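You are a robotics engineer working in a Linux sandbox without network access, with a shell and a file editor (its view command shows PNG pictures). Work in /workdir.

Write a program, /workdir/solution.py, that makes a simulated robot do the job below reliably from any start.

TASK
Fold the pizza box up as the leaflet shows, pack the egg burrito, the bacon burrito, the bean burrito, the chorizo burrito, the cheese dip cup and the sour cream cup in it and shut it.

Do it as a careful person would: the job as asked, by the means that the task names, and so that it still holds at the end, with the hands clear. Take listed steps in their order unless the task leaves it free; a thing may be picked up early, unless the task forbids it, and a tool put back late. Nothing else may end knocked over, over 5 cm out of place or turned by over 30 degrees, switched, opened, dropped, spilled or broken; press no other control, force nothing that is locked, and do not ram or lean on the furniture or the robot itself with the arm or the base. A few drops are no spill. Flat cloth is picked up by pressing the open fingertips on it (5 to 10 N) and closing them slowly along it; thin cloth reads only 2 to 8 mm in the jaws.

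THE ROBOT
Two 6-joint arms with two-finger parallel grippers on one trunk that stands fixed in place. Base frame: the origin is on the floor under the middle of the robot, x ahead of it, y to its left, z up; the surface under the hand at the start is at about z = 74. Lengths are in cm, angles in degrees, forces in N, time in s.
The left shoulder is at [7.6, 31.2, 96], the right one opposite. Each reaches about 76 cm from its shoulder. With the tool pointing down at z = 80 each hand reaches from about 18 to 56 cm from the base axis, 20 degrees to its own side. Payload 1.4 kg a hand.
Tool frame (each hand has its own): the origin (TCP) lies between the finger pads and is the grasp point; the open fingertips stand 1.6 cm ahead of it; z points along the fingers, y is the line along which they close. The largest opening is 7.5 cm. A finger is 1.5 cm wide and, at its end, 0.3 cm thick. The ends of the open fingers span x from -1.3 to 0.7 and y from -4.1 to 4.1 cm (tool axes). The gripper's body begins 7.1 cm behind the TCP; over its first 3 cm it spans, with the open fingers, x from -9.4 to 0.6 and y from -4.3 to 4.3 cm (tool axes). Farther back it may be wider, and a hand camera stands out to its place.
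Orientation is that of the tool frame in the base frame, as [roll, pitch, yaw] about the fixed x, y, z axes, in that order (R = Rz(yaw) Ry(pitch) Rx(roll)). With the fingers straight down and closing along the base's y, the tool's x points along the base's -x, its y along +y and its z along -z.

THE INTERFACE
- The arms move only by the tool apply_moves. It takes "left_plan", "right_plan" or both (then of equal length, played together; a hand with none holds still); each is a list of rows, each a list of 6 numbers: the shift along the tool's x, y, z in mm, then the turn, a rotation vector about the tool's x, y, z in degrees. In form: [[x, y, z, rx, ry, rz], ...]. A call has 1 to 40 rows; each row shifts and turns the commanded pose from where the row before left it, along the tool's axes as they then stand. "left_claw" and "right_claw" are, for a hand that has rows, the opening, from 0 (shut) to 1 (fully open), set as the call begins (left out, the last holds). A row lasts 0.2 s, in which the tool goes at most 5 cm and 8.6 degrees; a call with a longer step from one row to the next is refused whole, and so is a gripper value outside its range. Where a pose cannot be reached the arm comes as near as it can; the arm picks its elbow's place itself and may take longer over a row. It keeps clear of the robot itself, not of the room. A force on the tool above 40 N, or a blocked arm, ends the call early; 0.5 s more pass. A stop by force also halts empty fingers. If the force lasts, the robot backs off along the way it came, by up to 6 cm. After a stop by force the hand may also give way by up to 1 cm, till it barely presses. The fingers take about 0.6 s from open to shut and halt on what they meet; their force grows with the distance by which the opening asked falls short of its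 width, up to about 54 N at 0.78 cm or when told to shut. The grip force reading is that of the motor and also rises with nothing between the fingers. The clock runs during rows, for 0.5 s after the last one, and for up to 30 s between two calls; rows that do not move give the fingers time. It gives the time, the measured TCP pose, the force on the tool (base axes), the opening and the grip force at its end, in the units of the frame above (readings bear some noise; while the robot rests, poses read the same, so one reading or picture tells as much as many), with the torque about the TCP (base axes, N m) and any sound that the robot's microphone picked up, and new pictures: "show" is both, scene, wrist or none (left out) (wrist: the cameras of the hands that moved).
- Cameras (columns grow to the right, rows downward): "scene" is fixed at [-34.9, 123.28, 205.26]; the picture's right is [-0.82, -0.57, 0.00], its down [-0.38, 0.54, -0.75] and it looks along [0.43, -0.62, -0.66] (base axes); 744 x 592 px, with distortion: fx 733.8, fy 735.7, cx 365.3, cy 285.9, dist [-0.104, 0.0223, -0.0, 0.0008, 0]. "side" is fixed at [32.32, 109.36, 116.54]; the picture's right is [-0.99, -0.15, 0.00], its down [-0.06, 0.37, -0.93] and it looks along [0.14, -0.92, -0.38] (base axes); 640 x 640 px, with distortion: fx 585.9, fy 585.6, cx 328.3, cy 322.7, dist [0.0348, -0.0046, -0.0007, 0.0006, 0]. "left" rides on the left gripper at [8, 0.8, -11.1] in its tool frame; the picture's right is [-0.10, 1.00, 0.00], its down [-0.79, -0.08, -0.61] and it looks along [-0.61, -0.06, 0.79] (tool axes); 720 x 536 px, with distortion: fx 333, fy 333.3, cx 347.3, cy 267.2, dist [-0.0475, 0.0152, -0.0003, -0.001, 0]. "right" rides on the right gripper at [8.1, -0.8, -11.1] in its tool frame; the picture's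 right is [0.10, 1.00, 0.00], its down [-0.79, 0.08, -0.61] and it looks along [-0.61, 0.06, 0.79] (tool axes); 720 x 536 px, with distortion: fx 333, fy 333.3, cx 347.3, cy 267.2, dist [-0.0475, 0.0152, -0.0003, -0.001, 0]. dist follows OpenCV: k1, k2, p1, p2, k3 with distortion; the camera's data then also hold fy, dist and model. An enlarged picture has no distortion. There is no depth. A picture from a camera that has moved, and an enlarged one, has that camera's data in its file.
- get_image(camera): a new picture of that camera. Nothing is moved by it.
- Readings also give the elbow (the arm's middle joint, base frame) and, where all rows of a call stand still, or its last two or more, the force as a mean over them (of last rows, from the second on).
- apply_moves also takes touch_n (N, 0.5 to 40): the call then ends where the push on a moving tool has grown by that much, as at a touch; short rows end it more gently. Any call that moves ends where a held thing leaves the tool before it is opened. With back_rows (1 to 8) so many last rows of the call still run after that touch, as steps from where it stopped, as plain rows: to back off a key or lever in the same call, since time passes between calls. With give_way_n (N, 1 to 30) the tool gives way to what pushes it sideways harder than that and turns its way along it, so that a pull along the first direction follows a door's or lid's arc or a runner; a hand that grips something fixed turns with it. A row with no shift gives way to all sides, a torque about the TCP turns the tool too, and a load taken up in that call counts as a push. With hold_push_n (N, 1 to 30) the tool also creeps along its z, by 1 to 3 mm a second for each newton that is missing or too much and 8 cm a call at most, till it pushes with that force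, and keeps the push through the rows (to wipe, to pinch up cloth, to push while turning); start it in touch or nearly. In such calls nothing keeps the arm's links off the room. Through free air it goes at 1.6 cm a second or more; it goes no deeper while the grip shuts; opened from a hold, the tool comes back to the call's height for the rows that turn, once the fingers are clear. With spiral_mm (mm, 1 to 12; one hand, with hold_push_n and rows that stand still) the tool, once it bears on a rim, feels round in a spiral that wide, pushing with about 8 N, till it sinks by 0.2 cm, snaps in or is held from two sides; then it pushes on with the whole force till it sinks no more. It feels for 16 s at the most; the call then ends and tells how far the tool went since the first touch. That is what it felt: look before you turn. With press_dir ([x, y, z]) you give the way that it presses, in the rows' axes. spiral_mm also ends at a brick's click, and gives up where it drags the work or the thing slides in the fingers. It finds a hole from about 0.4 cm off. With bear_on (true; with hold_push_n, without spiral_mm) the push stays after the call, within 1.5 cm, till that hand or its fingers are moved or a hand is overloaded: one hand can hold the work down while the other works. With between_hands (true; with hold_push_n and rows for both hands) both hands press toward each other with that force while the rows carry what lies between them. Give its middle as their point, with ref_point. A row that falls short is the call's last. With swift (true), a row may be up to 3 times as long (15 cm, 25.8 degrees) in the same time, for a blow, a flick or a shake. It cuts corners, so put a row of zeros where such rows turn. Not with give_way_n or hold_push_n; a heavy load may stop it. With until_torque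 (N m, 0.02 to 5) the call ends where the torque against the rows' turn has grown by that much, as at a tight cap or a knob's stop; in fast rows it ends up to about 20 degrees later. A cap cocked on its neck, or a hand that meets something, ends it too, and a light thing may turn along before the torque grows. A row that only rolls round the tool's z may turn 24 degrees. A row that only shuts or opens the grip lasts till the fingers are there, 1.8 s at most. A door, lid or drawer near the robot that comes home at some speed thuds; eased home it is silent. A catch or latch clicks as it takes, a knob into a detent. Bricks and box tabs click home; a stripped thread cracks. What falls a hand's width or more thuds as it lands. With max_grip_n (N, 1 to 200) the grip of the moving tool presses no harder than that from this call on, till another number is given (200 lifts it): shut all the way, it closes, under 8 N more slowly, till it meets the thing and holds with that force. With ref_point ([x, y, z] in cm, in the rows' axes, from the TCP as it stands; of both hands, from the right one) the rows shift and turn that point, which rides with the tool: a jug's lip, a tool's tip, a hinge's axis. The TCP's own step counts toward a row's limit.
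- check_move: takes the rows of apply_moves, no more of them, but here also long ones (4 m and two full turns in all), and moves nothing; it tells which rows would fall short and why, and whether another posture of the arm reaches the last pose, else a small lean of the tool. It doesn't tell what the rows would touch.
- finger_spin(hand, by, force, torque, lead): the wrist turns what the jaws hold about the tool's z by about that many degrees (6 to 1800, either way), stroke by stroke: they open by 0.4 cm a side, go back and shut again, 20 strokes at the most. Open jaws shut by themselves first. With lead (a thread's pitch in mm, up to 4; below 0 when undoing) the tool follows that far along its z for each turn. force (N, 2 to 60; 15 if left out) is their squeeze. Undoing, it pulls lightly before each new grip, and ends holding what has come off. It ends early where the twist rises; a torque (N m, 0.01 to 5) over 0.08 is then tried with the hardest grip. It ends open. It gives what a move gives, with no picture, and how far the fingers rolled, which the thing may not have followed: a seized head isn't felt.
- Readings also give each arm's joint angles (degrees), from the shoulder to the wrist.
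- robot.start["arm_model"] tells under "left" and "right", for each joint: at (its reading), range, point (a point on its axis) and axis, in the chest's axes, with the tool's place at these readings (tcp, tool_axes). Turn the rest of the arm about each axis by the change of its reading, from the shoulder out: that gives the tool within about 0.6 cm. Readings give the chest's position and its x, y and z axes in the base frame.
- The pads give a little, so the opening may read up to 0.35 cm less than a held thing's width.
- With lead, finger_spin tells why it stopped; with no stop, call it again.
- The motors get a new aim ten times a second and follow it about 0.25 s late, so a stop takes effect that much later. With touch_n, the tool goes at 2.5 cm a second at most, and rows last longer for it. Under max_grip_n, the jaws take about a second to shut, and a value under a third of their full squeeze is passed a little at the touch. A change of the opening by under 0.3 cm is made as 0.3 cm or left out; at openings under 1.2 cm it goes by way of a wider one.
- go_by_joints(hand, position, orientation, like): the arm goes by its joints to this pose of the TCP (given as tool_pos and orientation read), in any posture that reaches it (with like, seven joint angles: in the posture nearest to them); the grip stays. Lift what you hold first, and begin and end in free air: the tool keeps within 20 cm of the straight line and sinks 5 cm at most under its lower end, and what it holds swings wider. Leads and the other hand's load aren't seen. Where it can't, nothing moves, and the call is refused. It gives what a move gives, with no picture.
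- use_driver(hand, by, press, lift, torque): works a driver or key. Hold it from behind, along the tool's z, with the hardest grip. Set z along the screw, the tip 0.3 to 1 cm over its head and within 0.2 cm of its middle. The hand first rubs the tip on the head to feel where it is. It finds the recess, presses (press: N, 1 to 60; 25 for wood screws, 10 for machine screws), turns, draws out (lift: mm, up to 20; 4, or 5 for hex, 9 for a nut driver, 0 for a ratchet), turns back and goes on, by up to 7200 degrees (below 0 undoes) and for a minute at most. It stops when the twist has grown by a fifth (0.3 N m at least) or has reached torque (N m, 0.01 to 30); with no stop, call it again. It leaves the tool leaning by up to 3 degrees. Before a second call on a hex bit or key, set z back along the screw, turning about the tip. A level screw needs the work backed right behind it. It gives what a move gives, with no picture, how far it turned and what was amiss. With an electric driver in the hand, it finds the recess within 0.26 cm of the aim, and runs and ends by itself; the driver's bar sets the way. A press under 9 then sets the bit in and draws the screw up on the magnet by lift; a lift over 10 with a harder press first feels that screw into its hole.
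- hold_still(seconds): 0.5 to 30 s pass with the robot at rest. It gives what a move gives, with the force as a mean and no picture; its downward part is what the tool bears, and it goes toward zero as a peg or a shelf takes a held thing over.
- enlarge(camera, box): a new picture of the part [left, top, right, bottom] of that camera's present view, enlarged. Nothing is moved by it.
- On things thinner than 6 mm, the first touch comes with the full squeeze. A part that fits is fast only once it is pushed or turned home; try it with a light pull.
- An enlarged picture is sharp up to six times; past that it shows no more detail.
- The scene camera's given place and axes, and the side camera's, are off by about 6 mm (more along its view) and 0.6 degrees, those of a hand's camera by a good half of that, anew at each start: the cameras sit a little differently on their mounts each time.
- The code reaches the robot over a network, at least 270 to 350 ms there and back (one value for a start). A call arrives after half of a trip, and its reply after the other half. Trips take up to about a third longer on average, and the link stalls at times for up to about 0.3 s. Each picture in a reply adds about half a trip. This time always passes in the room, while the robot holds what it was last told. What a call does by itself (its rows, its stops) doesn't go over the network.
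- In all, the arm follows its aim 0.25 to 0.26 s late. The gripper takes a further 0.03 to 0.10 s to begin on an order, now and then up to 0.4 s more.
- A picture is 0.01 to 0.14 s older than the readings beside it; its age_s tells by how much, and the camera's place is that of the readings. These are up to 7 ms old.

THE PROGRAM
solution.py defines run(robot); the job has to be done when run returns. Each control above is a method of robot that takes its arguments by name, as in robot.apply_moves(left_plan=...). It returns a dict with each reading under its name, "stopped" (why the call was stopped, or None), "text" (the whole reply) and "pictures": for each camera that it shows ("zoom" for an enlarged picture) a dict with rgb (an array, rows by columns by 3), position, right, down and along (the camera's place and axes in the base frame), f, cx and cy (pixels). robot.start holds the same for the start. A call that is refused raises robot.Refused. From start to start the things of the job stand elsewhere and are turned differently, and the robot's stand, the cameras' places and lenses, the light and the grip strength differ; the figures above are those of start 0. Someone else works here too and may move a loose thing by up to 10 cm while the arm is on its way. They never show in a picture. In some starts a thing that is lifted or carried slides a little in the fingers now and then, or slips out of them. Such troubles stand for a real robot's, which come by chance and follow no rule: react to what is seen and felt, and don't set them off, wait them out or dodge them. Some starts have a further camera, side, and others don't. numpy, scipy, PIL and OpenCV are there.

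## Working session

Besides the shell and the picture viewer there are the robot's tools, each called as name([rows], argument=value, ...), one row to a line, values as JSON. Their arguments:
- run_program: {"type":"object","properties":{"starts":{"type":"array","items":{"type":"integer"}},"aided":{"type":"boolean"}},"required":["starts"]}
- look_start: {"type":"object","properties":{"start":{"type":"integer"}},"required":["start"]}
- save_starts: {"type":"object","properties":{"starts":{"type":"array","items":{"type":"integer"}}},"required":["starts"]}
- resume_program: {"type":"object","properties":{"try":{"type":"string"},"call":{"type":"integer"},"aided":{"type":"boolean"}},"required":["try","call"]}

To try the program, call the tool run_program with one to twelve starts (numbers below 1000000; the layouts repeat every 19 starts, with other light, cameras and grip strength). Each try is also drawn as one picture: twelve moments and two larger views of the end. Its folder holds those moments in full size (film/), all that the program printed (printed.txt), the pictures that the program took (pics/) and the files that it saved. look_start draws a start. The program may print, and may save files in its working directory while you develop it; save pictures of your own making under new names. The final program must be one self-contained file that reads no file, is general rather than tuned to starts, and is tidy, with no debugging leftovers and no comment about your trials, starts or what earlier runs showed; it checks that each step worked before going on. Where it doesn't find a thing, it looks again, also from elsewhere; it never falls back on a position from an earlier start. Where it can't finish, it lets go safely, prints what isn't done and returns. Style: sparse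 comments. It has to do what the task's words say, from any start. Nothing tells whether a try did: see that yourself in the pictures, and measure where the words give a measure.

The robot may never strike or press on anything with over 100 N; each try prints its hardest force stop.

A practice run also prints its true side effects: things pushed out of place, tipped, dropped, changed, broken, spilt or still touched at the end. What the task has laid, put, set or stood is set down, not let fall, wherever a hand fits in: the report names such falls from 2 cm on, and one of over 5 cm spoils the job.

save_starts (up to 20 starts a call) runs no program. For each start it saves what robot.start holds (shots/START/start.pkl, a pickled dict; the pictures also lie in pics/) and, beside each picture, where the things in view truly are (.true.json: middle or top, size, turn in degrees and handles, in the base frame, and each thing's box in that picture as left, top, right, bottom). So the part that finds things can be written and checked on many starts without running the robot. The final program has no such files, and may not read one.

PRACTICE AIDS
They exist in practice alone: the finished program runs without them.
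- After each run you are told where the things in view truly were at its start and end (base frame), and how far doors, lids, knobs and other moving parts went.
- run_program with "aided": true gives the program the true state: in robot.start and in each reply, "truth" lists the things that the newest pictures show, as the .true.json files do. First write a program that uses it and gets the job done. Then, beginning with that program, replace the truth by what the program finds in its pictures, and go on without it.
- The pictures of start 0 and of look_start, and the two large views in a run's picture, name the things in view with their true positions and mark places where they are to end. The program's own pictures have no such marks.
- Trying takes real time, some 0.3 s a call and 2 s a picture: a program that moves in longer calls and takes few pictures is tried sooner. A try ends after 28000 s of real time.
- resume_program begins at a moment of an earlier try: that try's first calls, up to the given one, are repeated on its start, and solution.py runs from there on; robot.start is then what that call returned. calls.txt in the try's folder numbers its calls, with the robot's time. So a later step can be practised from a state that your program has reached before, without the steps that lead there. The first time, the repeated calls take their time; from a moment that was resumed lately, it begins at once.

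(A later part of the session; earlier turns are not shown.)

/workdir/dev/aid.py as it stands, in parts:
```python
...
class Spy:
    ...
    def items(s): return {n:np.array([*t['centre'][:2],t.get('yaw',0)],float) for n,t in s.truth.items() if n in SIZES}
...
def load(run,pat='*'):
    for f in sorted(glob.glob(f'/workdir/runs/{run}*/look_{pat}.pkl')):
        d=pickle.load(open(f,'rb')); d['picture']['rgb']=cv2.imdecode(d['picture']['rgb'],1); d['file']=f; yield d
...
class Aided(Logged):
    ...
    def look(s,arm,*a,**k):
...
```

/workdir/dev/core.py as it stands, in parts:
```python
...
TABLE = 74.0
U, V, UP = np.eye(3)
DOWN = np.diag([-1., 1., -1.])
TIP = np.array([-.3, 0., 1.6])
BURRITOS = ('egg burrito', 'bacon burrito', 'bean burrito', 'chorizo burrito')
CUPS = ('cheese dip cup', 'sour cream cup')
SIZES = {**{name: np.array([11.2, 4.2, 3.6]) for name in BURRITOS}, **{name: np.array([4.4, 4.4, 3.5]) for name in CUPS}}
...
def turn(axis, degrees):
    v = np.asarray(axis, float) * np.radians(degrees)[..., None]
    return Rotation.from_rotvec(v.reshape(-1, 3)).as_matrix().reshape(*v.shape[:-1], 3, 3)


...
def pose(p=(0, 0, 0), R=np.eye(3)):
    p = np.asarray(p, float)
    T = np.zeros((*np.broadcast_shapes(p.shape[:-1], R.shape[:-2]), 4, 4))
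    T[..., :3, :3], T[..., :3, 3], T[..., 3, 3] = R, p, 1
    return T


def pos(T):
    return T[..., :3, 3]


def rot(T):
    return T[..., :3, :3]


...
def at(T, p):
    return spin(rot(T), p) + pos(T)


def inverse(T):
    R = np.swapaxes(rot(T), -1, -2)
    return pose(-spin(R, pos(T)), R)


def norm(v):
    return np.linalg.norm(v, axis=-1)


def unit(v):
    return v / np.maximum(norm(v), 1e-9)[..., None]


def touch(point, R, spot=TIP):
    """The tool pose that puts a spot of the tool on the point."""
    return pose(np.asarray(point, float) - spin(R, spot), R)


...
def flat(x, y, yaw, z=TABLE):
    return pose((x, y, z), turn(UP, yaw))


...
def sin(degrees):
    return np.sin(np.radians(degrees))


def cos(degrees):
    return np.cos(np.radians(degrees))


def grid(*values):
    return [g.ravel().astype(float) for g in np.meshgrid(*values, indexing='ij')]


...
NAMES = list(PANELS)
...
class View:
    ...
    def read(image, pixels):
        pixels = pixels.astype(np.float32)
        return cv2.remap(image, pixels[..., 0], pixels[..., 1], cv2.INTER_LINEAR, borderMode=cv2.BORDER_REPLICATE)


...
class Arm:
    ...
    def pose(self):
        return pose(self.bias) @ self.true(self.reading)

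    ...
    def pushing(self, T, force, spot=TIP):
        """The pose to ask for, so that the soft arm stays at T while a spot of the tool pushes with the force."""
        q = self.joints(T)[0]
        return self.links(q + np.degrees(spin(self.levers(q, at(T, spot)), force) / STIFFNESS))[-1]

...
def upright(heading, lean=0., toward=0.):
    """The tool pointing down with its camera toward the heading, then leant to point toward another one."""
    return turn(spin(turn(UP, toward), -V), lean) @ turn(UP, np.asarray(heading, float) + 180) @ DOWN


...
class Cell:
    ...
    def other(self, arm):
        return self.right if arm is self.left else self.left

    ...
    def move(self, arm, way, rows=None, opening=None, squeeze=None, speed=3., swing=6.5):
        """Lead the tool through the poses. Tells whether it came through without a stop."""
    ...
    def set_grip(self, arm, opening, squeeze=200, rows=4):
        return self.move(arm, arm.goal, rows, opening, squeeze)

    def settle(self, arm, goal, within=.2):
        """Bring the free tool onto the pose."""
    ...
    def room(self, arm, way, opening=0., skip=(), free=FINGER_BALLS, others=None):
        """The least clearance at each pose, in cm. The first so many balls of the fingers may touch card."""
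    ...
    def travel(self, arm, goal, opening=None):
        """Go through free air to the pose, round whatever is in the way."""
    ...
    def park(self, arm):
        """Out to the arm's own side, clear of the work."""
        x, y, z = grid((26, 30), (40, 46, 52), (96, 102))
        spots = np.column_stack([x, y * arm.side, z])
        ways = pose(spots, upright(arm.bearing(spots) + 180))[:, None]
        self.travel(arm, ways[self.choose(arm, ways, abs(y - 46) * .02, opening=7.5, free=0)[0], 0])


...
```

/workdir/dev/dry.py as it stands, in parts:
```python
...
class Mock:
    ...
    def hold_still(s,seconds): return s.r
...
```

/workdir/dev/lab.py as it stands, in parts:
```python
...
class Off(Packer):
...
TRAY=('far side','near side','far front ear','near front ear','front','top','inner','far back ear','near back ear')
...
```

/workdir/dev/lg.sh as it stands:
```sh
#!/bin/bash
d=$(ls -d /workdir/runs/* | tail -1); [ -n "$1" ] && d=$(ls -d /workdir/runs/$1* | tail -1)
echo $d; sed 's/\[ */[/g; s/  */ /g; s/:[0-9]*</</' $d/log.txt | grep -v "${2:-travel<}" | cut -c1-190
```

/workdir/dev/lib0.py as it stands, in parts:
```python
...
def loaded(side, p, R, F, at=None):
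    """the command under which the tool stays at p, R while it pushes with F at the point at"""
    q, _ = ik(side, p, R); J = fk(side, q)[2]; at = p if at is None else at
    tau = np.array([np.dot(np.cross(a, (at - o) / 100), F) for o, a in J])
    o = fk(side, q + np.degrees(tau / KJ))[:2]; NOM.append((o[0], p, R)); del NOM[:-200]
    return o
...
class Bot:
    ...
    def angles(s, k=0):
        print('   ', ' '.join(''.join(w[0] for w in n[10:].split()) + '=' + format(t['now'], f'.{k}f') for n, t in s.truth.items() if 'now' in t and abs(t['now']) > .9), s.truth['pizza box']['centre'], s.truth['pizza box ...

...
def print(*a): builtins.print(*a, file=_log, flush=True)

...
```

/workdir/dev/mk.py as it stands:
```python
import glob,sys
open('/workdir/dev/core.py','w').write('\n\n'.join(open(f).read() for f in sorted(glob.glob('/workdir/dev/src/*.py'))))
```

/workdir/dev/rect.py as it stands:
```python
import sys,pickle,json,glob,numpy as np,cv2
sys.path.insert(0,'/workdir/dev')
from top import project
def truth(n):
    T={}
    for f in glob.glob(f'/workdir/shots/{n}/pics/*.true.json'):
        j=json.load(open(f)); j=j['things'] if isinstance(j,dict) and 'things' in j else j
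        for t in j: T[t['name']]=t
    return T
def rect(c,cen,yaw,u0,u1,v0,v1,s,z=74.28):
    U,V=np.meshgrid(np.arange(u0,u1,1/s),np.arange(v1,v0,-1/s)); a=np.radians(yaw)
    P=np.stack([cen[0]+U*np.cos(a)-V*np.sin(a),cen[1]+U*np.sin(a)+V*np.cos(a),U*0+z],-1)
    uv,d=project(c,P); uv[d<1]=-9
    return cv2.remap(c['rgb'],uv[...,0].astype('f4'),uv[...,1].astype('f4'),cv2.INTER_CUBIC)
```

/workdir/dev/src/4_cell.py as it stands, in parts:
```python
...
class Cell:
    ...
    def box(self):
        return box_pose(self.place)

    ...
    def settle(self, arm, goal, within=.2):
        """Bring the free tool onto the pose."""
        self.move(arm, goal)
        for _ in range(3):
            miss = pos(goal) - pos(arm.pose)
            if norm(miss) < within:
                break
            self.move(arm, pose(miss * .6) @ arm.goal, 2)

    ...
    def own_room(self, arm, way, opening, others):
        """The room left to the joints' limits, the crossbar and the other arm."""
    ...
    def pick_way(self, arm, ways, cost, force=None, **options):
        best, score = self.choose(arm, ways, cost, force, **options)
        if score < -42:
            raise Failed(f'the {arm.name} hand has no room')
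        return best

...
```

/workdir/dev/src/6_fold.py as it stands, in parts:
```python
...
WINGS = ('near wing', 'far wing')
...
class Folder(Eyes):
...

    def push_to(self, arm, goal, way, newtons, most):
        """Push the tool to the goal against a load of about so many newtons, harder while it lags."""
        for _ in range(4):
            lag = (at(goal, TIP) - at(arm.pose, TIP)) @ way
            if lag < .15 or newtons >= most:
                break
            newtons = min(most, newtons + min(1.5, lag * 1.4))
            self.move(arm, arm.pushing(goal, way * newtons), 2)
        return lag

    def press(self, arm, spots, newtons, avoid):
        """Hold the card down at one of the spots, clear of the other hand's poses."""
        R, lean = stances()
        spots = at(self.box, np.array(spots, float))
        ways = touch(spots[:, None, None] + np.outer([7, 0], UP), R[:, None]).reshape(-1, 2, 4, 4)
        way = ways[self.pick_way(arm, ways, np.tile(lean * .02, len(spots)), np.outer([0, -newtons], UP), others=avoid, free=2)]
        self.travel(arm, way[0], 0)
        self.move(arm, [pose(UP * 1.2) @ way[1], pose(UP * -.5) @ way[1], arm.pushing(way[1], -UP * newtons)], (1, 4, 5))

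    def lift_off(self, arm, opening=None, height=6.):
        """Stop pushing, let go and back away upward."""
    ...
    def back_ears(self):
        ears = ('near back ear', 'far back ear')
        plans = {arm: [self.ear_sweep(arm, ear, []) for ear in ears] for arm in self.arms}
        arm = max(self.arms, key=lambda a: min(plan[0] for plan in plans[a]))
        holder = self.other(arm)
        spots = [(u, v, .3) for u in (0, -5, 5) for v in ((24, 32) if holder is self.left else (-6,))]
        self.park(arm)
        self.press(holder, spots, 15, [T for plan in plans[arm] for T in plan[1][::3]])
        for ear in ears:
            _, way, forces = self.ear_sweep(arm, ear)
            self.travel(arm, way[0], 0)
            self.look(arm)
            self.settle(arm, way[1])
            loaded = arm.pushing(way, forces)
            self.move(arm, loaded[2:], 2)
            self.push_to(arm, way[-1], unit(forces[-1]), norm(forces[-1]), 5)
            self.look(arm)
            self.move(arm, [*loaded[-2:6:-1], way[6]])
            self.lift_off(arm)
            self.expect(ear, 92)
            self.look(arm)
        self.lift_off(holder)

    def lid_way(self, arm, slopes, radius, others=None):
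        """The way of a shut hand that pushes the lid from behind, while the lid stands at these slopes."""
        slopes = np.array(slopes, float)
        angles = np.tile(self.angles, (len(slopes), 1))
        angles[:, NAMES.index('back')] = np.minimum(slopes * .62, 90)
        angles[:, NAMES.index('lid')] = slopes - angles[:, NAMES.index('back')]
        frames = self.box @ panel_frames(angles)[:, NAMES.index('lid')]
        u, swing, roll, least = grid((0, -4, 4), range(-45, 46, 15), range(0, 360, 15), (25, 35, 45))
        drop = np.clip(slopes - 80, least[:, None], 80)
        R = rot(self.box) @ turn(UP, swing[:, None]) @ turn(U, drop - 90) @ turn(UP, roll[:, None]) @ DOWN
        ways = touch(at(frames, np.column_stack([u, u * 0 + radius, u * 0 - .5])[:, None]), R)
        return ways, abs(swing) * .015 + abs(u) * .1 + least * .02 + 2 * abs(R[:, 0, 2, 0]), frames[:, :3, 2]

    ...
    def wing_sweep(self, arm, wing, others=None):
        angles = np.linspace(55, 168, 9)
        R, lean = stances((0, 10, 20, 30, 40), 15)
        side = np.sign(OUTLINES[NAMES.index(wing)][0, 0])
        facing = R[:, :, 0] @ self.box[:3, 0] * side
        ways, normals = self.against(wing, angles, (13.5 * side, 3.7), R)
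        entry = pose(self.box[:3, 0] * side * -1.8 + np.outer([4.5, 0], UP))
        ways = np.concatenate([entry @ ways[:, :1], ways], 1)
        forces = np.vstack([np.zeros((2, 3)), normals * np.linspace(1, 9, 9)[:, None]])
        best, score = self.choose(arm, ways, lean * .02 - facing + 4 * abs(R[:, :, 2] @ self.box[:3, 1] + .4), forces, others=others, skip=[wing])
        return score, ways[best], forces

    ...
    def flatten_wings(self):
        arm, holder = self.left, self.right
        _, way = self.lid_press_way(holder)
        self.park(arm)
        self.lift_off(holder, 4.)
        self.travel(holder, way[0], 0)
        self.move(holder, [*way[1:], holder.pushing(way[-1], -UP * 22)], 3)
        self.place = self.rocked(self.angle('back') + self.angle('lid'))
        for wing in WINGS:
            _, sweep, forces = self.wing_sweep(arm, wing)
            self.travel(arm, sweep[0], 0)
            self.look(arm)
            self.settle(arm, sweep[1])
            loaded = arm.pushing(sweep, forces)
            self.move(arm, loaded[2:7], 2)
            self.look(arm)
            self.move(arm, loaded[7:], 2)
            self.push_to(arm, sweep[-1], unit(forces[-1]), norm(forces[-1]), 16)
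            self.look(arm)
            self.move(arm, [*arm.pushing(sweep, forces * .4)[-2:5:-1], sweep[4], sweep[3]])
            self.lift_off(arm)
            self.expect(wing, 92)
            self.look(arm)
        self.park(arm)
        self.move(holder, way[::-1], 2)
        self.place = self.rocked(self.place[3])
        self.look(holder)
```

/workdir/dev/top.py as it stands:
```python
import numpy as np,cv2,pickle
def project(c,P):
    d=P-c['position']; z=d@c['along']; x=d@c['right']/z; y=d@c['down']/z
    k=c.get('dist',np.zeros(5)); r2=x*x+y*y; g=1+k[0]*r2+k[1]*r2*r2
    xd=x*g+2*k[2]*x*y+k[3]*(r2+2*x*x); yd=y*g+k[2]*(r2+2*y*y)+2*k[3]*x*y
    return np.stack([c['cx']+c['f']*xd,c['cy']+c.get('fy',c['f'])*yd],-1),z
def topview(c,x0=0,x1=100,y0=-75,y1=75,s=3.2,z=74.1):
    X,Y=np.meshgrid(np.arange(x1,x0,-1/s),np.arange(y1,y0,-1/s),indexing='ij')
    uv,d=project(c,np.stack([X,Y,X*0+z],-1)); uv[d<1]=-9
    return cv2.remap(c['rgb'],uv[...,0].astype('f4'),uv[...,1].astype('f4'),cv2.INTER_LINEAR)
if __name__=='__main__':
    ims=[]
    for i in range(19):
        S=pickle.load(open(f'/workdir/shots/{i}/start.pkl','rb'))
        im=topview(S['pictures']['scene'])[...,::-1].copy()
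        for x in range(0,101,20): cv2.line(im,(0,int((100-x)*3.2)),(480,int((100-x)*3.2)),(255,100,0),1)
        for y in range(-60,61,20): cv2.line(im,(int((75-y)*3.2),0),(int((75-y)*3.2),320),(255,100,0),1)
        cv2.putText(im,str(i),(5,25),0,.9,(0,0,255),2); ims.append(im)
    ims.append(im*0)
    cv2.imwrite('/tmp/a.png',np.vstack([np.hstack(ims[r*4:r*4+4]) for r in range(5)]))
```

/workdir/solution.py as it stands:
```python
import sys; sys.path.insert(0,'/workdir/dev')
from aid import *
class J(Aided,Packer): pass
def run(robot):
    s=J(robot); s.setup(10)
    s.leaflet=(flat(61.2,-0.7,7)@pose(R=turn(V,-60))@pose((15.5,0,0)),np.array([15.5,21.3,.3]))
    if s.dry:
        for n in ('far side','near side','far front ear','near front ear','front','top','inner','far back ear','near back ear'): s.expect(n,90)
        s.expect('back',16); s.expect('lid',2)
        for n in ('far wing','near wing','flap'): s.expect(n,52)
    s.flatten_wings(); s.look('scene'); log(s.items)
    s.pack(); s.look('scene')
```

```bash
cd /workdir; python3 - <<'E'
import re
p='dev/src/6_fold.py'; s=open(p).read()
a=s.index('    def push_to('); b=s.index('    def press(')
s=s[:a]+'''    def sweep(self, arm, way, normals, newtons, most):
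        """Push card along the way, harder wherever the hand lags. Gives the force at the end."""
        step, astray = 0, np.zeros(3)
        for _ in range(2 * len(way) + 4):
            self.move(arm, arm.pushing(pose(astray) @ way[step], normals[step] * newtons), 2)
            miss = at(way[step], TIP) - at(arm.pose, TIP)
            lag = miss @ normals[step]
            astray = np.clip(astray + .5 * (miss - lag * normals[step]), -1.5, 1.5)
            last = step == len(way) - 1
            if lag < (.2 if last else .6) or newtons >= most:
                if last:
                    break
                step += 1
            newtons = np.clip(newtons + min(lag * 1.2, 1.5), 0, most)
        return newtons

'''+s[b:]
s=s.replace('''            loaded = arm.pushing(way, forces)
            self.move(arm, loaded[2:], 2)
            self.push_to(arm, way[-1], unit(forces[-1]), norm(forces[-1]), 5)
            self.look(arm)
            self.move(arm, [*loaded[-2:6:-1], way[6]])''','''            self.sweep(arm, way[2:], unit(forces[2:]), .8, 5)
            self.look(arm)
            self.move(arm, [*arm.pushing(way, forces)[-2:6:-1], way[6]])''')
s=s.replace('''            loaded = arm.pushing(sweep, forces)
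            self.move(arm, loaded[2:7], 2)
            self.look(arm)
            self.move(arm, loaded[7:], 2)
            self.push_to(arm, sweep[-1], unit(forces[-1]), norm(forces[-1]), 16)
            self.look(arm)
''','''            self.sweep(arm, sweep[2:], unit(forces[2:]), 1, 16)
            self.look(arm)
''').replace('(13.5 * side, 3.7)','(13.5 * side, 3.3)')
open(p,'w').write(s)
E
cat > dev/src/7_pack.py <<'E'
# ---------------------------------------------------------------- packing and shutting

# Where each thing goes in the box frame: u, v, turn.
BERTHS = dict(zip(BURRITOS + CUPS, [(-2.9, 7.7, 0), (-2.9, 3., 0), (-2.9, -1.7, 0), (-2.9, -6.3, 0), (6., 4.2, 0), (6., -3.6, 0)]))


def grasps(name):
    """Tool poses for taking and for setting down a thing that stands at the origin, and what speaks against each."""
    if name in BURRITOS:
        heading, pitch, roll = grid((0, 180), range(-54, 55, 6), range(-48, 49, 6))
    else:
        heading, pitch, roll = grid(range(0, 360, 10), range(-55, 56, 5), (0, -10, 10))
    R = turn(UP, heading) @ turn(U, roll) @ turn(V, pitch) @ DOWN
    middle = UP * (1.8 if name in BURRITOS else 2.4)
    depth = np.minimum(.8, (middle[2] - .4 - 2 * sin(abs(roll))) / cos(roll))
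    spot = TIP - np.outer(np.maximum(depth, .2), UP)
    level = turn(UP, heading) @ turn(V, pitch) @ DOWN
    return touch(middle, R, spot), touch(middle, level, spot), (pitch / 30) ** 2 + (roll / (20 if name in BURRITOS else 8)) ** 2


def graded(room, cost):
    return np.minimum(room, 1.5) - cost + np.where(room < 0, room * 10 - 30, 0)


class Packer(Folder):
    """Moving the food and shutting the box on it."""

    def taking(self, arm, name, spot):
        """The score of each grasp for taking the thing up at the spot."""
        holds, _, cost = grasps(name)
        grips = flat(*spot) @ holds
        ways = np.stack([grips @ pose(UP * -5), grips, pose(UP * 3) @ grips], 1)
        return graded(self.room(arm, ways, 6., skip=[name], free=0).min(1), cost)

    def setting(self, arm, name, spot, berth):
        """The score of each grasp for setting the thing down at the spot."""
        ways = pose(np.outer([8, .9] if berth else [4, 0], UP)) @ flat(*spot) @ grasps(name)[1][:, None]
        skip = [name, *(self.packed if berth else ())]
        return graded(self.room(arm, ways, 4.7 if berth else 6., skip=skip, free=6 * berth).min(1), 0)

    def transfer(self, arm, name, spot, berth=False):
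        holds, rests, _ = grasps(name)
        turns = (0, 180) if name in BURRITOS else range(0, 360, 30)
        taking = self.taking(arm, name, self.items[name])
        scores = np.array([taking + self.setting(arm, name, spot + UP * extra, berth) for extra in turns])
        extra, best = np.unravel_index(scores.argmax(), scores.shape)
        print(name, arm.name, scores.max(), holds[best, :3, 2], holds[best, :3, 0])
        hold, spot = holds[best], spot + UP * turns[extra]
        self.travel(arm, flat(*self.items[name]) @ hold @ pose(UP * -5), 6.2)
        self.look(arm)
        grip = flat(*self.items[name]) @ hold
        self.settle(arm, grip @ pose(UP * -3.5))
        self.move(arm, arm.goal @ pose(UP * 3.5), 6)
        self.look(arm)
        self.move(arm, arm.goal, 9, 0, 5.5)
        del self.items[name]
        middles = np.outer((-3.5, 0, 3.5) if name in BURRITOS else (0,), U) + UP * 1.9
        arm.load = np.column_stack([at(inverse(hold), middles), np.full(len(middles), 2.2)])
        self.move(arm, pose(UP * 3) @ grip, 5)
        self.look(arm)
        end = flat(*spot, TABLE + (.9 if berth else .1)) @ rests[best]
        self.travel(arm, pose(UP * (7 if berth else 3)) @ end)
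        self.look(arm)
        self.settle(arm, pose(UP * 3) @ end)
        self.move(arm, pose(UP * -3) @ arm.goal, 5)
        arm.load = None
        self.set_grip(arm, arm.opening + (.7 if berth else 2))
        self.move(arm, pose(UP * 7) @ arm.goal, 4)
        self.items[name] = spot
        self.look(arm)

    def pack(self):
        self.packed = []
        for name, (u, v, angle) in BERTHS.items():
            spot = np.array([*at(self.box, (u, v, 0))[:2], self.place[5] + angle])
            arm = max(self.arms, key=lambda a: self.taking(a, name, self.items[name]).max())
            self.park(self.other(arm))
            self.transfer(arm, name, spot, True)
            self.packed.append(name)
E
python3 dev/mk.py; cat > /tmp/t.py <<'E'
from lab import *
from rect import truth
for n in range(19):
    T=truth(n); s=Off((39,-11,0),TRAY,back=11,far_wing=90,near_wing=90,flap=54)
    it={k:np.array([*T[k]['centre'][:2],T[k]['yaw']]) for k in SIZES if k in T}; s.place=None; out=[]
    for k,v in it.items():
        s.items=dict(it); arm=s.left if v[1]>0 else s.right; r=norm(v[:2]-arm.base[:2])
        sc=s.taking(arm,k,v); b=sc.argmax(); R=rot(flat(*v)@grasps(k)[0][b])
        if sc[b]<0.5: out.append(f"{k[:4]} r{r:.0f} {sc[b]:.1f} lean{np.degrees(np.arccos(-R[2,2])):.0f} roll{np.degrees(np.arcsin(R[2,1])):.0f}")
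    print(n,' | '.join(out))
E
time dev/py /tmp/t.py
```

```text
0 bean r65 -1.1 lean48 roll0 | chor r65 -1.7 lean36 roll-36 | chee r66 -1.3 lean50 roll0
1 
2 bean r62 -0.3 lean38 roll12 | chor r68 -2.7 lean38 roll-36
3 baco r32 -0.3 lean13 roll12 | bean r36 -0.3 lean13 roll12
4 chor r58 0.0 lean19 roll-18 | chee r62 -0.3 lean40 roll0
5 
6 
7 bean r63 -0.8 lean40 roll-18
8 
9 chor r61 0.1 lean24 roll24 | sour r61 0.1 lean35 roll0
10 sour r66 -1.3 lean50 roll0
11 bean r59 0.1 lean32 roll12 | chor r62 0.0 lean25 roll24
12 
13 egg  r19 -0.2 lean25 roll-6
14 chor r65 -1.8 lean42 roll-24 | sour r65 -0.8 lean45 roll0
15 egg  r58 0.2 lean12 roll-12 | chee r62 -0.3 lean40 roll0
16 chor r64 -1.2 lean31 roll30 | sour r61 0.1 lean35 roll0
17 
18 
real	0m27.215s
user	0m21.968s
sys	0m5.153s
```

```bash
cd /workdir; sed -i 's/    s.flatten_wings(); s.look/    s.take_over(s.right); s.flatten_wings(); s.look/; s/; log(s.items)//' solution.py; python3 dev/dry.py 10 38.9 -10.7 1
```

```text
egg burrito right 3.0 [ 0.  0. -1.] [-1.  0.  0.]
bacon burrito right 3.0 [ 0.  0. -1.] [ 1. -0.  0.]
bean burrito right 2.91 [-0.  -0.1 -1. ] [ 1. -0.  0.]
chorizo burrito right 2.64424076561568 [-0.2  0.  -1. ] [ 1.  -0.  -0.2]
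cheese dip cup left 2.171051985914425 [-0.3  0.3 -0.9] [ 0.7 -0.6 -0.4]
sour cream cup left -0.603588112440099 [-0.6  0.5 -0.6] [ 0.5 -0.4 -0.8]
dry ok 134 calls 258 s sim 31 s cpu
```

resume_program(try="066_start10", call=301, aided=true)

```text
start 10: the program ran to its end; ended at 888 s after 171 calls; force stops 0; side effects: none; picture: runs/068_start10/film.png
truly, at the start (base frame, cm): pizza box middle [39.1, -0.7, 74.1], turned 25.0 degrees; egg burrito middle [30.6, -44.4, 75.8], turned -110.0 degrees; pizza box inside top [39.0, -0.6, 74.3], turned 25.0 degrees; bacon burrito middle [26.3, -29.7, 75.8], turned 110.0 degrees; bean burrito middle [58.6, -35.5, 75.8], turned 59.0 degrees; chorizo burrito middle [43.3, -40.5, 75.8], turned 118.0 degrees; cheese dip cup middle [61.8, 28.2, 75.7], turned -179.0 degrees; sour cream cup middle [72.3, 32.2, 75.7], turned -144.0 degrees; pizza box right lid wing middle [38.5, 28.5, 74.1], turned to 0.0 degrees (shut 90.0, open 0.0); pizza box lid flap middle [22.6, 34.4, 74.1], turned to 0.0 degrees (shut 90.0, open 0.0); pizza box lid middle [27.9, 23.1, 74.1], turned to 0.0 degrees (shut 90.0, open 0.0); pizza box right back ear middle [45.2, 16.7, 74.1], turned to 0.0 degrees (shut 90.0, open 0.0); pizza box left lid wing middle [17.0, 18.4, 74.1], turned to 0.0 degrees (shut 90.0, open 0.0); pizza box back wall middle [33.4, 11.4, 74.1], turned to -0.0 degrees (shut 90.0, open 0.0); peg tin middle [38.0, -94.0, 76.2], turned -90.0 degrees; pizza box left front ear middle [33.1, -18.2, 74.1], turned to -0.0 degrees (shut 90.0, open 0.0)
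truly, at the end (base frame, cm): pizza box middle [38.9, -10.7, 74.1], turned 1.0 degrees; egg burrito middle [37.0, -2.6, 76.1], turned 1.0 degrees; pizza box inside top [38.9, -10.5, 74.3], turned 1.0 degrees; bacon burrito middle [36.2, -7.4, 76.1], turned 179.0 degrees; bean burrito middle [36.6, -11.7, 76.1], turned 178.0 degrees; chorizo burrito middle [36.4, -17.0, 76.1], turned -179.0 degrees; cheese dip cup middle [45.2, -6.7, 76.0], turned 148.0 degrees; sour cream cup middle [45.7, -15.0, 76.0], turned 150.0 degrees; pizza box right side middle [49.1, -10.6, 76.9], turned to 89.3 degrees (shut 90.0, open 0.0); pizza box right front ear middle [46.3, -20.9, 76.9], turned to 89.6 degrees (shut 90.0, open 0.0); pizza box wall top middle [39.0, -21.0, 79.6], turned to 90.9 degrees (shut 90.0, open 0.0); pizza box inner wall middle [39.0, -20.7, 76.9], turned to 88.4 degrees (shut 90.0, open 0.0); pizza box front wall middle [39.0, -21.4, 76.9], turned to 89.5 degrees (shut 90.0, open 0.0); pizza box right back ear middle [46.0, -0.2, 76.9], turned to 88.3 degrees (shut 90.0, open 0.0); pizza box left side middle [28.7, -10.8, 76.9], turned to 89.3 degrees (shut 90.0, open 0.0); pizza box back wall middle [38.7, 2.7, 74.6], turned to 10.3 degrees (shut 90.0, open 0.0)
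truly, parts that move: pizza box right lid wing turns from 90 (shut) to 0 (open) degrees: 0 at the start, 0 to 172 on the way, 73.6 at the end; pizza box lid flap turns from 90 (shut) to 0 (open) degrees: 0 at the start, 0 to 54.5 on the way, 54.1 at the end; pizza box lid turns from 90 (shut) to 0 (open) degrees: 0 at the start, 0 to 2.1 on the way, 0.2 at the end; pizza box right back ear turns from 90 (shut) to 0 (open) degrees: 0 at the start, 0 to 88.4 on the way, 88.3 at the end; pizza box left lid wing turns from 90 (shut) to 0 (open) degrees: 0 at the start, 0 to 172 on the way, 95.4 at the end; pizza box back wall turns from 90 (shut) to 0 (open) degrees: -0 at the start, -0 to 16 on the way, 10.3 at the end; pizza box left front ear turns from 90 (shut) to 0 (open) degrees: -0 at the start, -0 to 89.6 on the way, 89.6 at the end; pizza box front wall turns from 90 (shut) to 0 (open) degrees: 89.8 at the start, 89.5 to 89.8 on the way, 89.5 at the end
egg burrito right 3.0 [ 0.  0. -1.] [-1.  0.  0.]
bacon burrito right 3.0 [ 0.  0. -1.] [ 1. -0.  0.]
bean burrito right 2.91 [-0.  -0.1 -1. ] [ 1. -0.  0.]
chorizo burrito right 2.665250491109232 [-0.2  0.  -1. ] [ 1.  -0.  -0.2]
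cheese dip cup left 2.171051985914425 [-0.3  0.3 -0.9] [ 0.7 -0.6 -0.4]
sour cream cup left -0.6137684882745054 [-0.6  0.5 -0.6] [ 0.5 -0.4 -0.8]
```

```bash
cd /workdir; dev/lg.sh 068 'travel<\|park\|settle\|lift_off\|set_grip' | sed 's/fs=.*inner=[0-9]* //; s/LOOK r.*//' | grep -v '^#[0-9]* $' | cut -c1-130; dev/m 068 40:999 6 260
```

```text
/workdir/runs/068_start10
resumed from /workdir/runs/066_start10/state.pkl 91
 choose wing_sweep l 1.1 z=[-0.32, -0.56, -0.77] x=[-0.1, 0.82, -0.56]
 choose wing_sweep l 1.9 z=[0.25, -0.43, -0.87] x=[-0.97, -0.06, -0.25]
 choose lid_press_way r 0.9 z=[0.0, 0.21, -0.98] x=[-1.0, 0.0, 0.0]
#7 flatten_wings<run:11 r tip=[-2.2 18.9 -0.2] F=[-0.2 0.5 -20.7] w=0.00 g=42
 choose wing_sweep l 0.8 z=[-0.32, -0.56, -0.77] x=[-0.1, 0.82, -0.56]
#9 LOOK l back=11 fw=51 nw=52 flap=54 [38.9, -10.5, 76.2] 1.0 11
#14 sweep<flatten_wings:938 l tip=[-15.9 28.9 4.4] F=[-0.9 -0.9 -8.6] w=0.00 g=39
#15 sweep<flatten_wings:938 l tip=[-14.7 28.9 5.2] F=[1.2 0.7 -0.7] w=0.00 g=39
#16 sweep<flatten_wings:938 l tip=[-12.7 28.7 6.4] F=[1.9 0.7 -0.1] w=0.00 g=40
#17 sweep<flatten_wings:938 l tip=[-11.7 28.7 6.9] F=[3. 1. 0.2] w=0.00 g=39
#18 sweep<flatten_wings:938 l tip=[-11.3 28.7 6.9] F=[3.5 1. 0.5] w=0.00 g=38
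#19 sweep<flatten_wings:938 l tip=[-10. 28.7 6.9] F=[3.4 1.1 0.1] w=0.00 g=39
#20 sweep<flatten_wings:938 l tip=[-8.7 28.8 6.6] F=[3.4 1.3 -0.3] w=0.00 g=39
#21 sweep<flatten_wings:938 l tip=[-8.2 28.9 6.3] F=[3.4 1.2 -1.5] w=0.00 g=39
#22 sweep<flatten_wings:938 l tip=[-8. 28.9 6.3] F=[3.5 1.2 -3.9] w=0.00 g=39
#23 sweep<flatten_wings:938 l tip=[-7.8 29. 6.1] F=[4.4 1.6 -3.6] w=0.00 g=39
#24 sweep<flatten_wings:938 l tip=[-7.7 28.9 6.1] F=[4.7 1.9 -3.7] w=0.00 g=39
#25 sweep<flatten_wings:938 l tip=[-7.5 29. 5.9] F=[5.2 2.1 -3.3] w=0.00 g=39
#26 sweep<flatten_wings:938 l tip=[-7.2 29.1 5.5] F=[3.7 2.1 -5.3] w=0.00 g=39
#27 sweep<flatten_wings:938 l tip=[-7.1 29.1 5.3] F=[4.1 2.4 -4.8] w=0.00 g=39
#28 sweep<flatten_wings:938 l tip=[-6.3 29.3 5. ] F=[3.5 1.9 -4. ] w=0.00 g=39
#29 LOOK l back=11 fw=51 nw=172 flap=54 [38.9, -10.5, 76.2] 1.0 11
#30 flatten_wings<run:11 l tip=[-14.2 28.9 5.3] F=[-0.5 0.2 0.1] w=0.00 g=39
#33 LOOK l back=11 fw=51 nw=96 flap=54 [38.9, -10.5, 76.2] 1.0 11
 choose wing_sweep l 2.3 z=[0.25, -0.43, -0.87] x=[-0.97, -0.06, -0.25]
#35 LOOK l back=11 fw=51 nw=96 flap=54 [38.9, -10.5, 76.2] 1.0 11
#38 sweep<flatten_wings:938 l tip=[14.6 28.9 5.1] F=[-0.9 0. 0.6] w=0.00 g=39
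#39 sweep<flatten_wings:938 l tip=[13.3 28.7 6.2] F=[-1.9 0.1 0.3] w=0.00 g=39
#40 sweep<flatten_wings:938 l tip=[12.1 28.7 6.8] F=[-2.7 0.3 0.2] w=0.00 g=39
#41 sweep<flatten_wings:938 l tip=[10.9 28.8 6.8] F=[-3.9 0.5 1.2] w=0.00 g=39
#42 sweep<flatten_wings:938 l tip=[10. 28.8 6.9] F=[-4.4 0.5 1.7] w=0.00 g=39
#43 sweep<flatten_wings:938 l tip=[9.7 28.9 7.1] F=[-5.4 0.5 1.6] w=0.00 g=40
#44 sweep<flatten_wings:938 l tip=[9.2 28.8 7.5] F=[-5.4 0.1 -0.2] w=0.00 g=39
#45 sweep<flatten_wings:938 l tip=[7.6 28.8 7.2] F=[-3.8 -0.4 -1.9] w=0.00 g=39
#46 sweep<flatten_wings:938 l tip=[6.3 28.8 6.6] F=[-1.4 -0.4 -3.1] w=0.00 g=39
#47 sweep<flatten_wings:938 l tip=[5.9 29. 5.7] F=[0.3 -0.6 -3.6] w=0.00 g=40
#48 sweep<flatten_wings:938 l tip=[5.6 29.1 4.7] F=[1.8 -0.8 -3.5] w=0.00 g=39
#49 LOOK l back=11 fw=172 nw=95 flap=54 [38.9, -10.5, 76.2] 1.0 11
#50 flatten_wings<run:11 l tip=[13.4 28.3 7.8] F=[1.4 -0.4 -5.8] w=0.00 g=39
#53 LOOK l back=11 fw=74 nw=95 flap=54 [38.9, -10.5, 76.2] 1.0 11
#55 flatten_wings<run:11 r tip=[-2.1 17.3 7.8] F=[0.2 -0.5 0.8] w=0.00 g=42
#57 LOOK s back=10 fw=74 nw=95 flap=54 [38.9, -10.6, 74.1] 1.0 0
PRINT egg burrito right 3.0 [0. 0. -1.] [-1. 0. 0.]
#64 transfer<pack:1027 r tip=[-9. -33.5 1.1] F=[0. 0. -0.3] w=6.19 g=0
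#66 transfer<pack:1027 r tip=[-9.1 -33.5 0.9] F=[-0.3 -0.2 1. ] w=4.08 g=5
#67 transfer<pack:1027 r tip=[-9.1 -33.5 3.7] F=[-0.5 -0.1 1. ] w=4.08 g=5
#73 transfer<pack:1027 r tip=[-3. 7.7 1.8] F=[0.1 -0.1 1.1] w=4.08 g=5
#75 transfer<pack:1027 r tip=[-2.7 7.7 8.6] F=[0. 0. 1.7] w=4.79 g=0
PRINT bacon burrito right 3.0 [0. 0. -1.] [1. -0. 0.]
#82 transfer<pack:1027 r tip=[-13.2 -19. 0.8] F=[0.2 0.3 1.3] w=6.19 g=0
#84 transfer<pack:1027 r tip=[-13.3 -19. 0.8] F=[0.2 0.3 1.1] w=4.08 g=6
#85 transfer<pack:1027 r tip=[-13. -19. 3.9] F=[-0.1 0.2 1.4] w=4.08 g=5
#91 transfer<pack:1027 r tip=[-3. 3.1 1.8] F=[0.2 -0.3 1. ] w=4.08 g=6
#93 transfer<pack:1027 r tip=[-2.8 3.2 8.8] F=[0.5 -0.2 1.4] w=4.79 g=0
PRINT bean burrito right 2.91 [-0. -0.1 -1. ] [1. -0. 0.]
#102 transfer<pack:1027 r tip=[19. -25.3 0.8] F=[0.1 0.3 -0.3] w=6.19 g=0
#104 transfer<pack:1027 r tip=[19.1 -25.3 0.6] F=[-0.3 0.3 0.5] w=4.11 g=6
#105 transfer<pack:1027 r tip=[18.8 -25.3 3.1] F=[-0.2 -0. 2.1] w=4.11 g=7
#112 transfer<pack:1027 r tip=[-3. -1.7 1.9] F=[0.1 -0.2 1.3] w=4.11 g=7
#114 transfer<pack:1027 r tip=[-2.8 -1.7 9.1] F=[0.3 0.1 0.5] w=4.83 g=0
PRINT chorizo burrito right 2.665250491109232 [-0.2 0. -1. ] [1. -0. -0.2]
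#122 transfer<pack:1027 r tip=[3.9 -30.4 1.1] F=[0.1 0.5 -0.5] w=6.22 g=0
#124 transfer<pack:1027 r tip=[3.9 -30.4 1.1] F=[0.2 0.5 -0.4] w=4.22 g=6
#125 transfer<pack:1027 r tip=[3.4 -30.2 3.6] F=[-0. 0.4 1.7] w=4.22 g=6
#131 transfer<pack:1027 r tip=[-2.9 -6.4 1.9] F=[0.1 0.2 0.5] w=4.22 g=6
#133 transfer<pack:1027 r tip=[-2.5 -6.2 9.1] F=[-0. 0.1 0.4] w=4.93 g=0
PRINT cheese dip cup left 2.171051985914425 [-0.3 0.3 -0.9] [0.7 -0.6 -0.4]
#137 LOOK l back=10 fw=74 nw=95 flap=54 [38.9, -10.7, 74.1] 1.0 0
#140 transfer<pack:1027 l tip=[23.9 38.2 2. ] F=[0.2 -0. -1.8] w=6.15 g=0
#141 LOOK l back=10 fw=74 nw=95 flap=54 [38.9, -10.7, 74.1] 1.0 0
#142 transfer<pack:1027 l tip=[24.4 38.2 2.1] F=[-0.2 0. -0.6] w=4.32 g=3
#143 transfer<pack:1027 l tip=[23.8 38.2 4.7] F=[0.1 0.1 -0. ] w=4.32 g=3
#144 LOOK l back=10 fw=74 nw=95 flap=54 [38.9, -10.7, 74.1] 1.0 0
#146 LOOK l back=10 fw=74 nw=95 flap=54 [38.9, -10.7, 74.1] 1.0 0
#149 transfer<pack:1027 l tip=[6.3 3.9 2.7] F=[0.2 -0.6 -0.2] w=4.28 g=6
#151 transfer<pack:1027 l tip=[6.3 3.9 9.5] F=[-0. -0.4 0.7] w=5.00 g=0
#152 LOOK l back=10 fw=74 nw=95 flap=54 [38.9, -10.7, 74.1] 1.0 0
PRINT sour cream cup left -0.6137684882745054 [-0.6 0.5 -0.6] [0.5 -0.4 -0.8]
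#155 LOOK l back=10 fw=74 nw=95 flap=54 [38.9, -10.7, 74.1] 1.0 0
#159 transfer<pack:1027 l tip=[34.8 42.2 2. ] F=[0.9 -0.1 -1.3] w=6.19 g=0
#160 LOOK l back=10 fw=74 nw=95 flap=54 [38.9, -10.7, 74.1] 1.0 0
#161 transfer<pack:1027 l tip=[34.9 42.2 2. ] F=[0.7 -0.2 -0.9] w=4.11 g=6
#162 transfer<pack:1027 l tip=[34.7 42.4 4.7] F=[0.1 -0.2 0.7] w=4.11 g=6
#163 LOOK l back=10 fw=74 nw=95 flap=54 [38.9, -10.7, 74.1] 1.0 0
#165 LOOK l back=10 fw=74 nw=95 flap=54 [38.9, -10.7, 74.1] 1.0 0
#167 transfer<pack:1027 l tip=[6.4 -4.2 2.9] F=[0.5 -0.8 0. ] w=4.08 g=6
#169 transfer<pack:1027 l tip=[6.8 -4.3 9.9] F=[-0.7 0.3 1.4] w=4.79 g=0
#170 LOOK l back=10 fw=74 nw=95 flap=54 [38.9, -10.7, 74.1] 1.0 0
#171 LOOK s back=10 fw=74 nw=95 flap=54 [38.9, -10.7, 74.1] 1.0 0
/workdir/runs/068_start10 35
```

```bash
cd /workdir; python3 - <<'E'
p='dev/src/6_fold.py'; s=open(p).read()
s=s.replace('''            self.move(arm, [*arm.pushing(sweep, forces * .4)[-2:5:-1], sweep[4], sweep[3]])
            self.lift_off(arm)
''','''            self.lift_off(arm, height=7.)
''').replace('(13.5 * side, 3.3)','(13.5 * side, 3.1)')
s=s.replace('''        ways = np.concatenate([entry @ ways[:, :1], ways], 1)
        forces = np.vstack([np.zeros((2, 3)), normals * np.linspace(1, 9, 9)[:, None]])''','''        ways[:, :2, 2, 3] += np.maximum(TABLE + 1.5 - at(ways[:, :2], TIP)[..., 2], 0)
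        ways = np.concatenate([entry @ ways[:, :1], ways], 1)
        forces = np.vstack([np.zeros((2, 3)), normals * np.linspace(1, 9, 9)[:, None]])''')
s=s.replace('''        angles[:, NAMES.index('back')] = np.minimum(slopes * .62, 90)''','''        angles[:, NAMES.index('back')] = np.minimum(slopes * .85, 90)''')
s=s.replace('''        drop = np.clip(slopes - 80, least[:, None], 80)''','''        drop = np.clip(slopes - 90, least[:, None], 55)''')
s=s.replace('''        ways = touch(at(frames, np.column_stack([u, u * 0 + radius, u * 0 - .5])[:, None]), R)''','''        ways = touch(at(frames, u[:, None, None] * U + np.multiply.outer(radius, V) - UP * .5), R)''')
open(p,'w').write(s)
p='dev/src/4_cell.py'; s=open(p).read()
s=s.replace('''        self.move(arm, goal)
        for _ in range(3):
            miss = pos(goal) - pos(arm.pose)
            if norm(miss) < within:
                break
            self.move(arm, pose(miss * .6) @ arm.goal, 2)''','''        self.move(arm, goal)
        for _ in range(3):
            miss = pos(goal) - pos(arm.pose)
            if norm(miss) < within or norm(pos(arm.goal) - pos(goal)) > 1:
                break
            self.move(arm, pose(miss * .6) @ arm.goal, 2)''')
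open(p,'w').write(s)
p='dev/src/7_pack.py'; s=open(p).read()
s=s.replace("        print(name, arm.name, scores.max(), holds[best, :3, 2], holds[best, :3, 0])\n","")
s+='''
    def tuck_way(self, arm):
        """The way of a shut hand whose flat side pushes the flap's edge in behind the front wall."""
        u, swing, lean = grid((0, 3, -3, 5, -5), (0, -12, 12), range(-30, 31, 10))
        R = rot(self.box) @ turn(V, lean) @ upright(90 + swing)
        points = u[:, None, None] * U + [(0, -17, 12), (0, -14, 7.8), (0, -12.3, 7.6), (0, -11.2, 7.), (0, -10.1, 6.6), (0, -9., 6.5)]
        return touch(at(self.box, points), R[:, None], (.55, 0, 1.6)), abs(u) * .1 + abs(swing) * .05 + abs(lean) * .03

    def shut(self):
        arm, tucker = self.left, self.right
        slopes = np.array([self.angle('back') + self.angle('lid') - 7, 22, 35, 50, 70, 90, 110, 130, 150, 160, 170, 180])
        radii = np.array([18.3, 18.3, 18, 17.5, 16.5, 15, 13, 11, 10, 10, 10, 10])
        tucks, cost = self.tuck_way(tucker)
        tuck = tucks[self.pick_way(tucker, tucks, cost, skip=NAMES, others=[])]
        ways, cost, normals = self.lid_way(arm, slopes, radii)
        ways = np.concatenate([pose(self.box[:3, 1] * 6 + UP * 2) @ ways[:, :1], ways], 1)
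        apart = self.own_room(arm, ways[:, -3:], 0, [tuck[-1]])[0].min(1)
        way = ways[self.pick_way(arm, ways, cost - np.minimum(apart, 1) * 3, others=[], skip=('back', 'lid', 'flap', *WINGS))]
        forces = normals * (22 / radii)[:, None]
        self.park(tucker)
        self.travel(arm, way[0], 0)
        self.look(arm)
        self.move(arm, way[1], 6)
        self.look(arm)
        loaded = arm.pushing(way[1:], forces)
        for part in (loaded[1:4], loaded[4:7], loaded[7:9]):
            self.move(arm, part, 3)
            self.look('side')
        self.travel(tucker, tuck[0], 0)
        self.move(arm, loaded[9], 3)
        self.settle(tucker, tuck[1])
        self.look(tucker)
        self.look('scene')
        push = self.box[:3, 1]
        for T, newtons in zip(tuck[2:], (.5, 2, 3.5, 5)):
            self.move(tucker, tucker.pushing(T, push * newtons), 4)
            self.look(tucker)
        self.look('scene')
        for i, newtons in ((10, 6), (10, 9), (11, 9)):
            self.move(arm, arm.pushing(way[i + 1], normals[i] * newtons), 4)
            self.look(tucker)
        self.move(tucker, [tuck[2], tuck[0]], 3)
        self.look(tucker)
        self.move(arm, arm.pushing(way[-1], normals[-1] * 15), 4)
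        self.look('scene')
        self.lift_off(arm)
        self.look('scene')
        self.robot.hold_still(seconds=20)
        self.look('scene')
'''
open(p,'w').write(s)
E
python3 dev/mk.py; sed -i 's/    s.pack(); s.look(.scene.)/    s.pack(); s.look("scene"); s.shut()/' solution.py;  python3 dev/dry.py 10 38.9 -10.7 1; grep -A40 'choose shut' /tmp/dry/log.txt | cut -c1-150; python3 -c "
import pickle; print(pickle.load(open('/workdir/shots/10/start.pkl','rb'))['pictures'].keys())"
```

```text
dry ok 155 calls 299 s sim 35 s cpu
   choose shut r 2.5 z=[0.0, 0.0, -1.0] x=[-0.02, 1.0, 0.0]
   choose shut l 3.7 z=[0.01, -0.82, -0.57] x=[-0.96, -0.17, 0.21]
   choose park r 2.5 z=[0.0, 0.0, -1.0] x=[-0.78, 0.62, 0.0]
#175 travel:650<park:659 r tip=[-13.2 -35.3  21. ] F=[-0.1  0.1 -4.4] w=0.70 g=0
#176 travel:650<shut:1048 l tip=[ 4.  40.2  5.9] F=[ 0.1 -0.3 -0.5] w=0.00 g=0
#178 shut:1050<run:12 l tip=[ 4.1 33.9  4.4] F=[-0.7  0.7 -0.1] w=0.00 g=0
#180 shut:1054<run:12 l tip=[ 3.9 25.7 17.9] F=[-0.6  0.9 -0.2] w=0.00 g=0
#182 shut:1054<run:12 l tip=[ 4.1  6.1 17.6] F=[-0.5  1.6  1.1] w=0.00 g=0
#184 shut:1054<run:12 l tip=[3.6 2.3 9.7] F=[0.4 0.5 1.7] w=0.00 g=0
#186 travel:650<shut:1056 r tip=[ -0.2 -17.5  11.4] F=[-0.5 -1.4  3.5] w=0.00 g=0
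#187 shut:1057<run:12 l tip=[3.9 1.4 8.1] F=[-0.2  1.3  1.8] w=0.00 g=0
#188 settle:561<shut:1058 r tip=[ -0.3 -14.5   7.2] F=[-0.4 -1.5  3.6] w=0.00 g=0
#189 settle:566<shut:1058 r tip=[  0.2 -14.9   8.1] F=[ 0.3 -0.6  0.8] w=0.00 g=0
#190 settle:566<shut:1058 r tip=[ -0.1 -14.8   7.6] F=[-0.2 -0.9  2. ] w=0.00 g=0
#191 settle:566<shut:1058 r tip=[  0.1 -14.8   7.9] F=[ 0.1 -0.7  1.2] w=0.00 g=0
#194 shut:1063<run:12 r tip=[ -0.3 -12.6   7. ] F=[-0.4 -1.5  3.6] w=0.00 g=0
#196 shut:1063<run:12 r tip=[ -0.3 -10.8   6.6] F=[-0.4 -1.6  3.5] w=0.00 g=0
#198 shut:1063<run:12 r tip=[-0.3 -9.   6.4] F=[-0.3 -1.6  3.4] w=0.00 g=0
#200 shut:1063<run:12 r tip=[ 0.2 -7.1  6.7] F=[-0.4 -1.5  2.7] w=0.00 g=0
#203 shut:1067<run:12 l tip=[2.7 2.4 3.8] F=[-0.   1.3  2.3] w=0.00 g=0
#205 shut:1067<run:12 l tip=[1.8 3.5 2.2] F=[0.6 0.5 2.1] w=0.00 g=0
#207 shut:1067<run:12 l tip=[2.  4.  0.1] F=[-0.   0.9  2.2] w=0.00 g=0
#209 shut:1069<run:12 r tip=[  0.2 -18.2  12.6] F=[ 0.6  1.3 -3.5] w=0.00 g=0
#211 shut:1071<run:12 l tip=[ 0.2  6.6 -2.9] F=[0.6 0.  2. ] w=0.00 g=0
#213 lift_off:728<shut:1073 l tip=[-0.6  7.2 -3.8] F=[0.8 0.1 2.1] w=0.00 g=0
#214 lift_off:735<shut:1073 l tip=[0.5 6.5 3.9] F=[-0.1 -0.7 -1.1] w=0.00 g=0
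dict_keys(['scene', 'right', 'left', 'side'])
```

resume_program(try="066_start10", call=301, aided=true)

```text
start 10: the program ran to its end; ended at 965 s after 211 calls; force stops 0; side effects: none; picture: runs/069_start10/film.png
truly, at the start (base frame, cm): pizza box middle [39.1, -0.7, 74.1], turned 25.0 degrees; egg burrito middle [30.6, -44.4, 75.8], turned -110.0 degrees; pizza box inside top [39.0, -0.6, 74.3], turned 25.0 degrees; bacon burrito middle [26.3, -29.7, 75.8], turned 110.0 degrees; bean burrito middle [58.6, -35.5, 75.8], turned 59.0 degrees; chorizo burrito middle [43.3, -40.5, 75.8], turned 118.0 degrees; cheese dip cup middle [61.8, 28.2, 75.7], turned -179.0 degrees; sour cream cup middle [72.3, 32.2, 75.7], turned -144.0 degrees; pizza box right lid wing middle [38.5, 28.5, 74.1], turned to 0.0 degrees (shut 90.0, open 0.0); pizza box lid flap middle [22.6, 34.4, 74.1], turned to 0.0 degrees (shut 90.0, open 0.0); pizza box lid middle [27.9, 23.1, 74.1], turned to 0.0 degrees (shut 90.0, open 0.0); pizza box right back ear middle [45.2, 16.7, 74.1], turned to 0.0 degrees (shut 90.0, open 0.0); pizza box left lid wing middle [17.0, 18.4, 74.1], turned to 0.0 degrees (shut 90.0, open 0.0); pizza box back wall middle [33.4, 11.4, 74.1], turned to -0.0 degrees (shut 90.0, open 0.0); peg tin middle [38.0, -94.0, 76.2], turned -90.0 degrees; pizza box left front ear middle [33.1, -18.2, 74.1], turned to -0.0 degrees (shut 90.0, open 0.0)
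truly, at the end (base frame, cm): pizza box middle [38.8, -10.5, 74.1], turned 0.0 degrees; bean burrito middle [36.5, -11.6, 76.1], turned 176.0 degrees; chorizo burrito middle [36.5, -16.8, 76.1], turned -180.0 degrees; pizza box lid middle [38.8, -9.8, 79.3], turned to 94.0 degrees (shut 90.0, open 0.0); pizza box wall top middle [38.8, -20.9, 79.7], turned to 90.4 degrees (shut 90.0, open 0.0); pizza box right lid wing middle [48.3, -10.1, 77.1], turned to 94.4 degrees (shut 90.0, open 0.0); pizza box right side middle [49.0, -10.5, 76.9], turned to 89.6 degrees (shut 90.0, open 0.0); pizza box front wall middle [38.8, -21.2, 76.9], turned to 89.5 degrees (shut 90.0, open 0.0); pizza box inner wall middle [38.8, -20.5, 76.9], turned to 88.8 degrees (shut 90.0, open 0.0); pizza box lid flap middle [38.8, -20.0, 76.7], turned to 85.9 degrees (shut 90.0, open 0.0); pizza box back wall middle [38.8, 0.3, 76.9], turned to 87.9 degrees (shut 90.0, open 0.0); pizza box left lid wing middle [29.4, -10.1, 77.1], turned to 97.4 degrees (shut 90.0, open 0.0); pizza box left side middle [28.6, -10.5, 76.9], turned to 89.6 degrees (shut 90.0, open 0.0); pizza box leaflet middle [69.9, 1.5, 87.3], turned -83.0 degrees
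truly, parts that move: pizza box right lid wing turns from 90 (shut) to 0 (open) degrees: 0 at the start, 0 to 172 on the way, 94.4 at the end; pizza box lid flap turns from 90 (shut) to 0 (open) degrees: 0 at the start, 0 to 114.2 on the way, 85.9 at the end; pizza box lid turns from 90 (shut) to 0 (open) degrees: 0 at the start, 0 to 94 on the way, 94 at the end; pizza box right back ear turns from 90 (shut) to 0 (open) degrees: 0 at the start, 0 to 90 on the way, 90 at the end; pizza box left lid wing turns from 90 (shut) to 0 (open) degrees: 0 at the start, 0 to 172 on the way, 97.4 at the end; pizza box back wall turns from 90 (shut) to 0 (open) degrees: -0 at the start, -0 to 90.4 on the way, 87.9 at the end; pizza box left front ear turns from 90 (shut) to 0 (open) degrees: -0 at the start, -0 to 89.6 on the way, 89.6 at the end; pizza box front wall turns from 90 (shut) to 0 (open) degrees: 89.8 at the start, 89.5 to 89.8 on the way, 89.5 at the end
```

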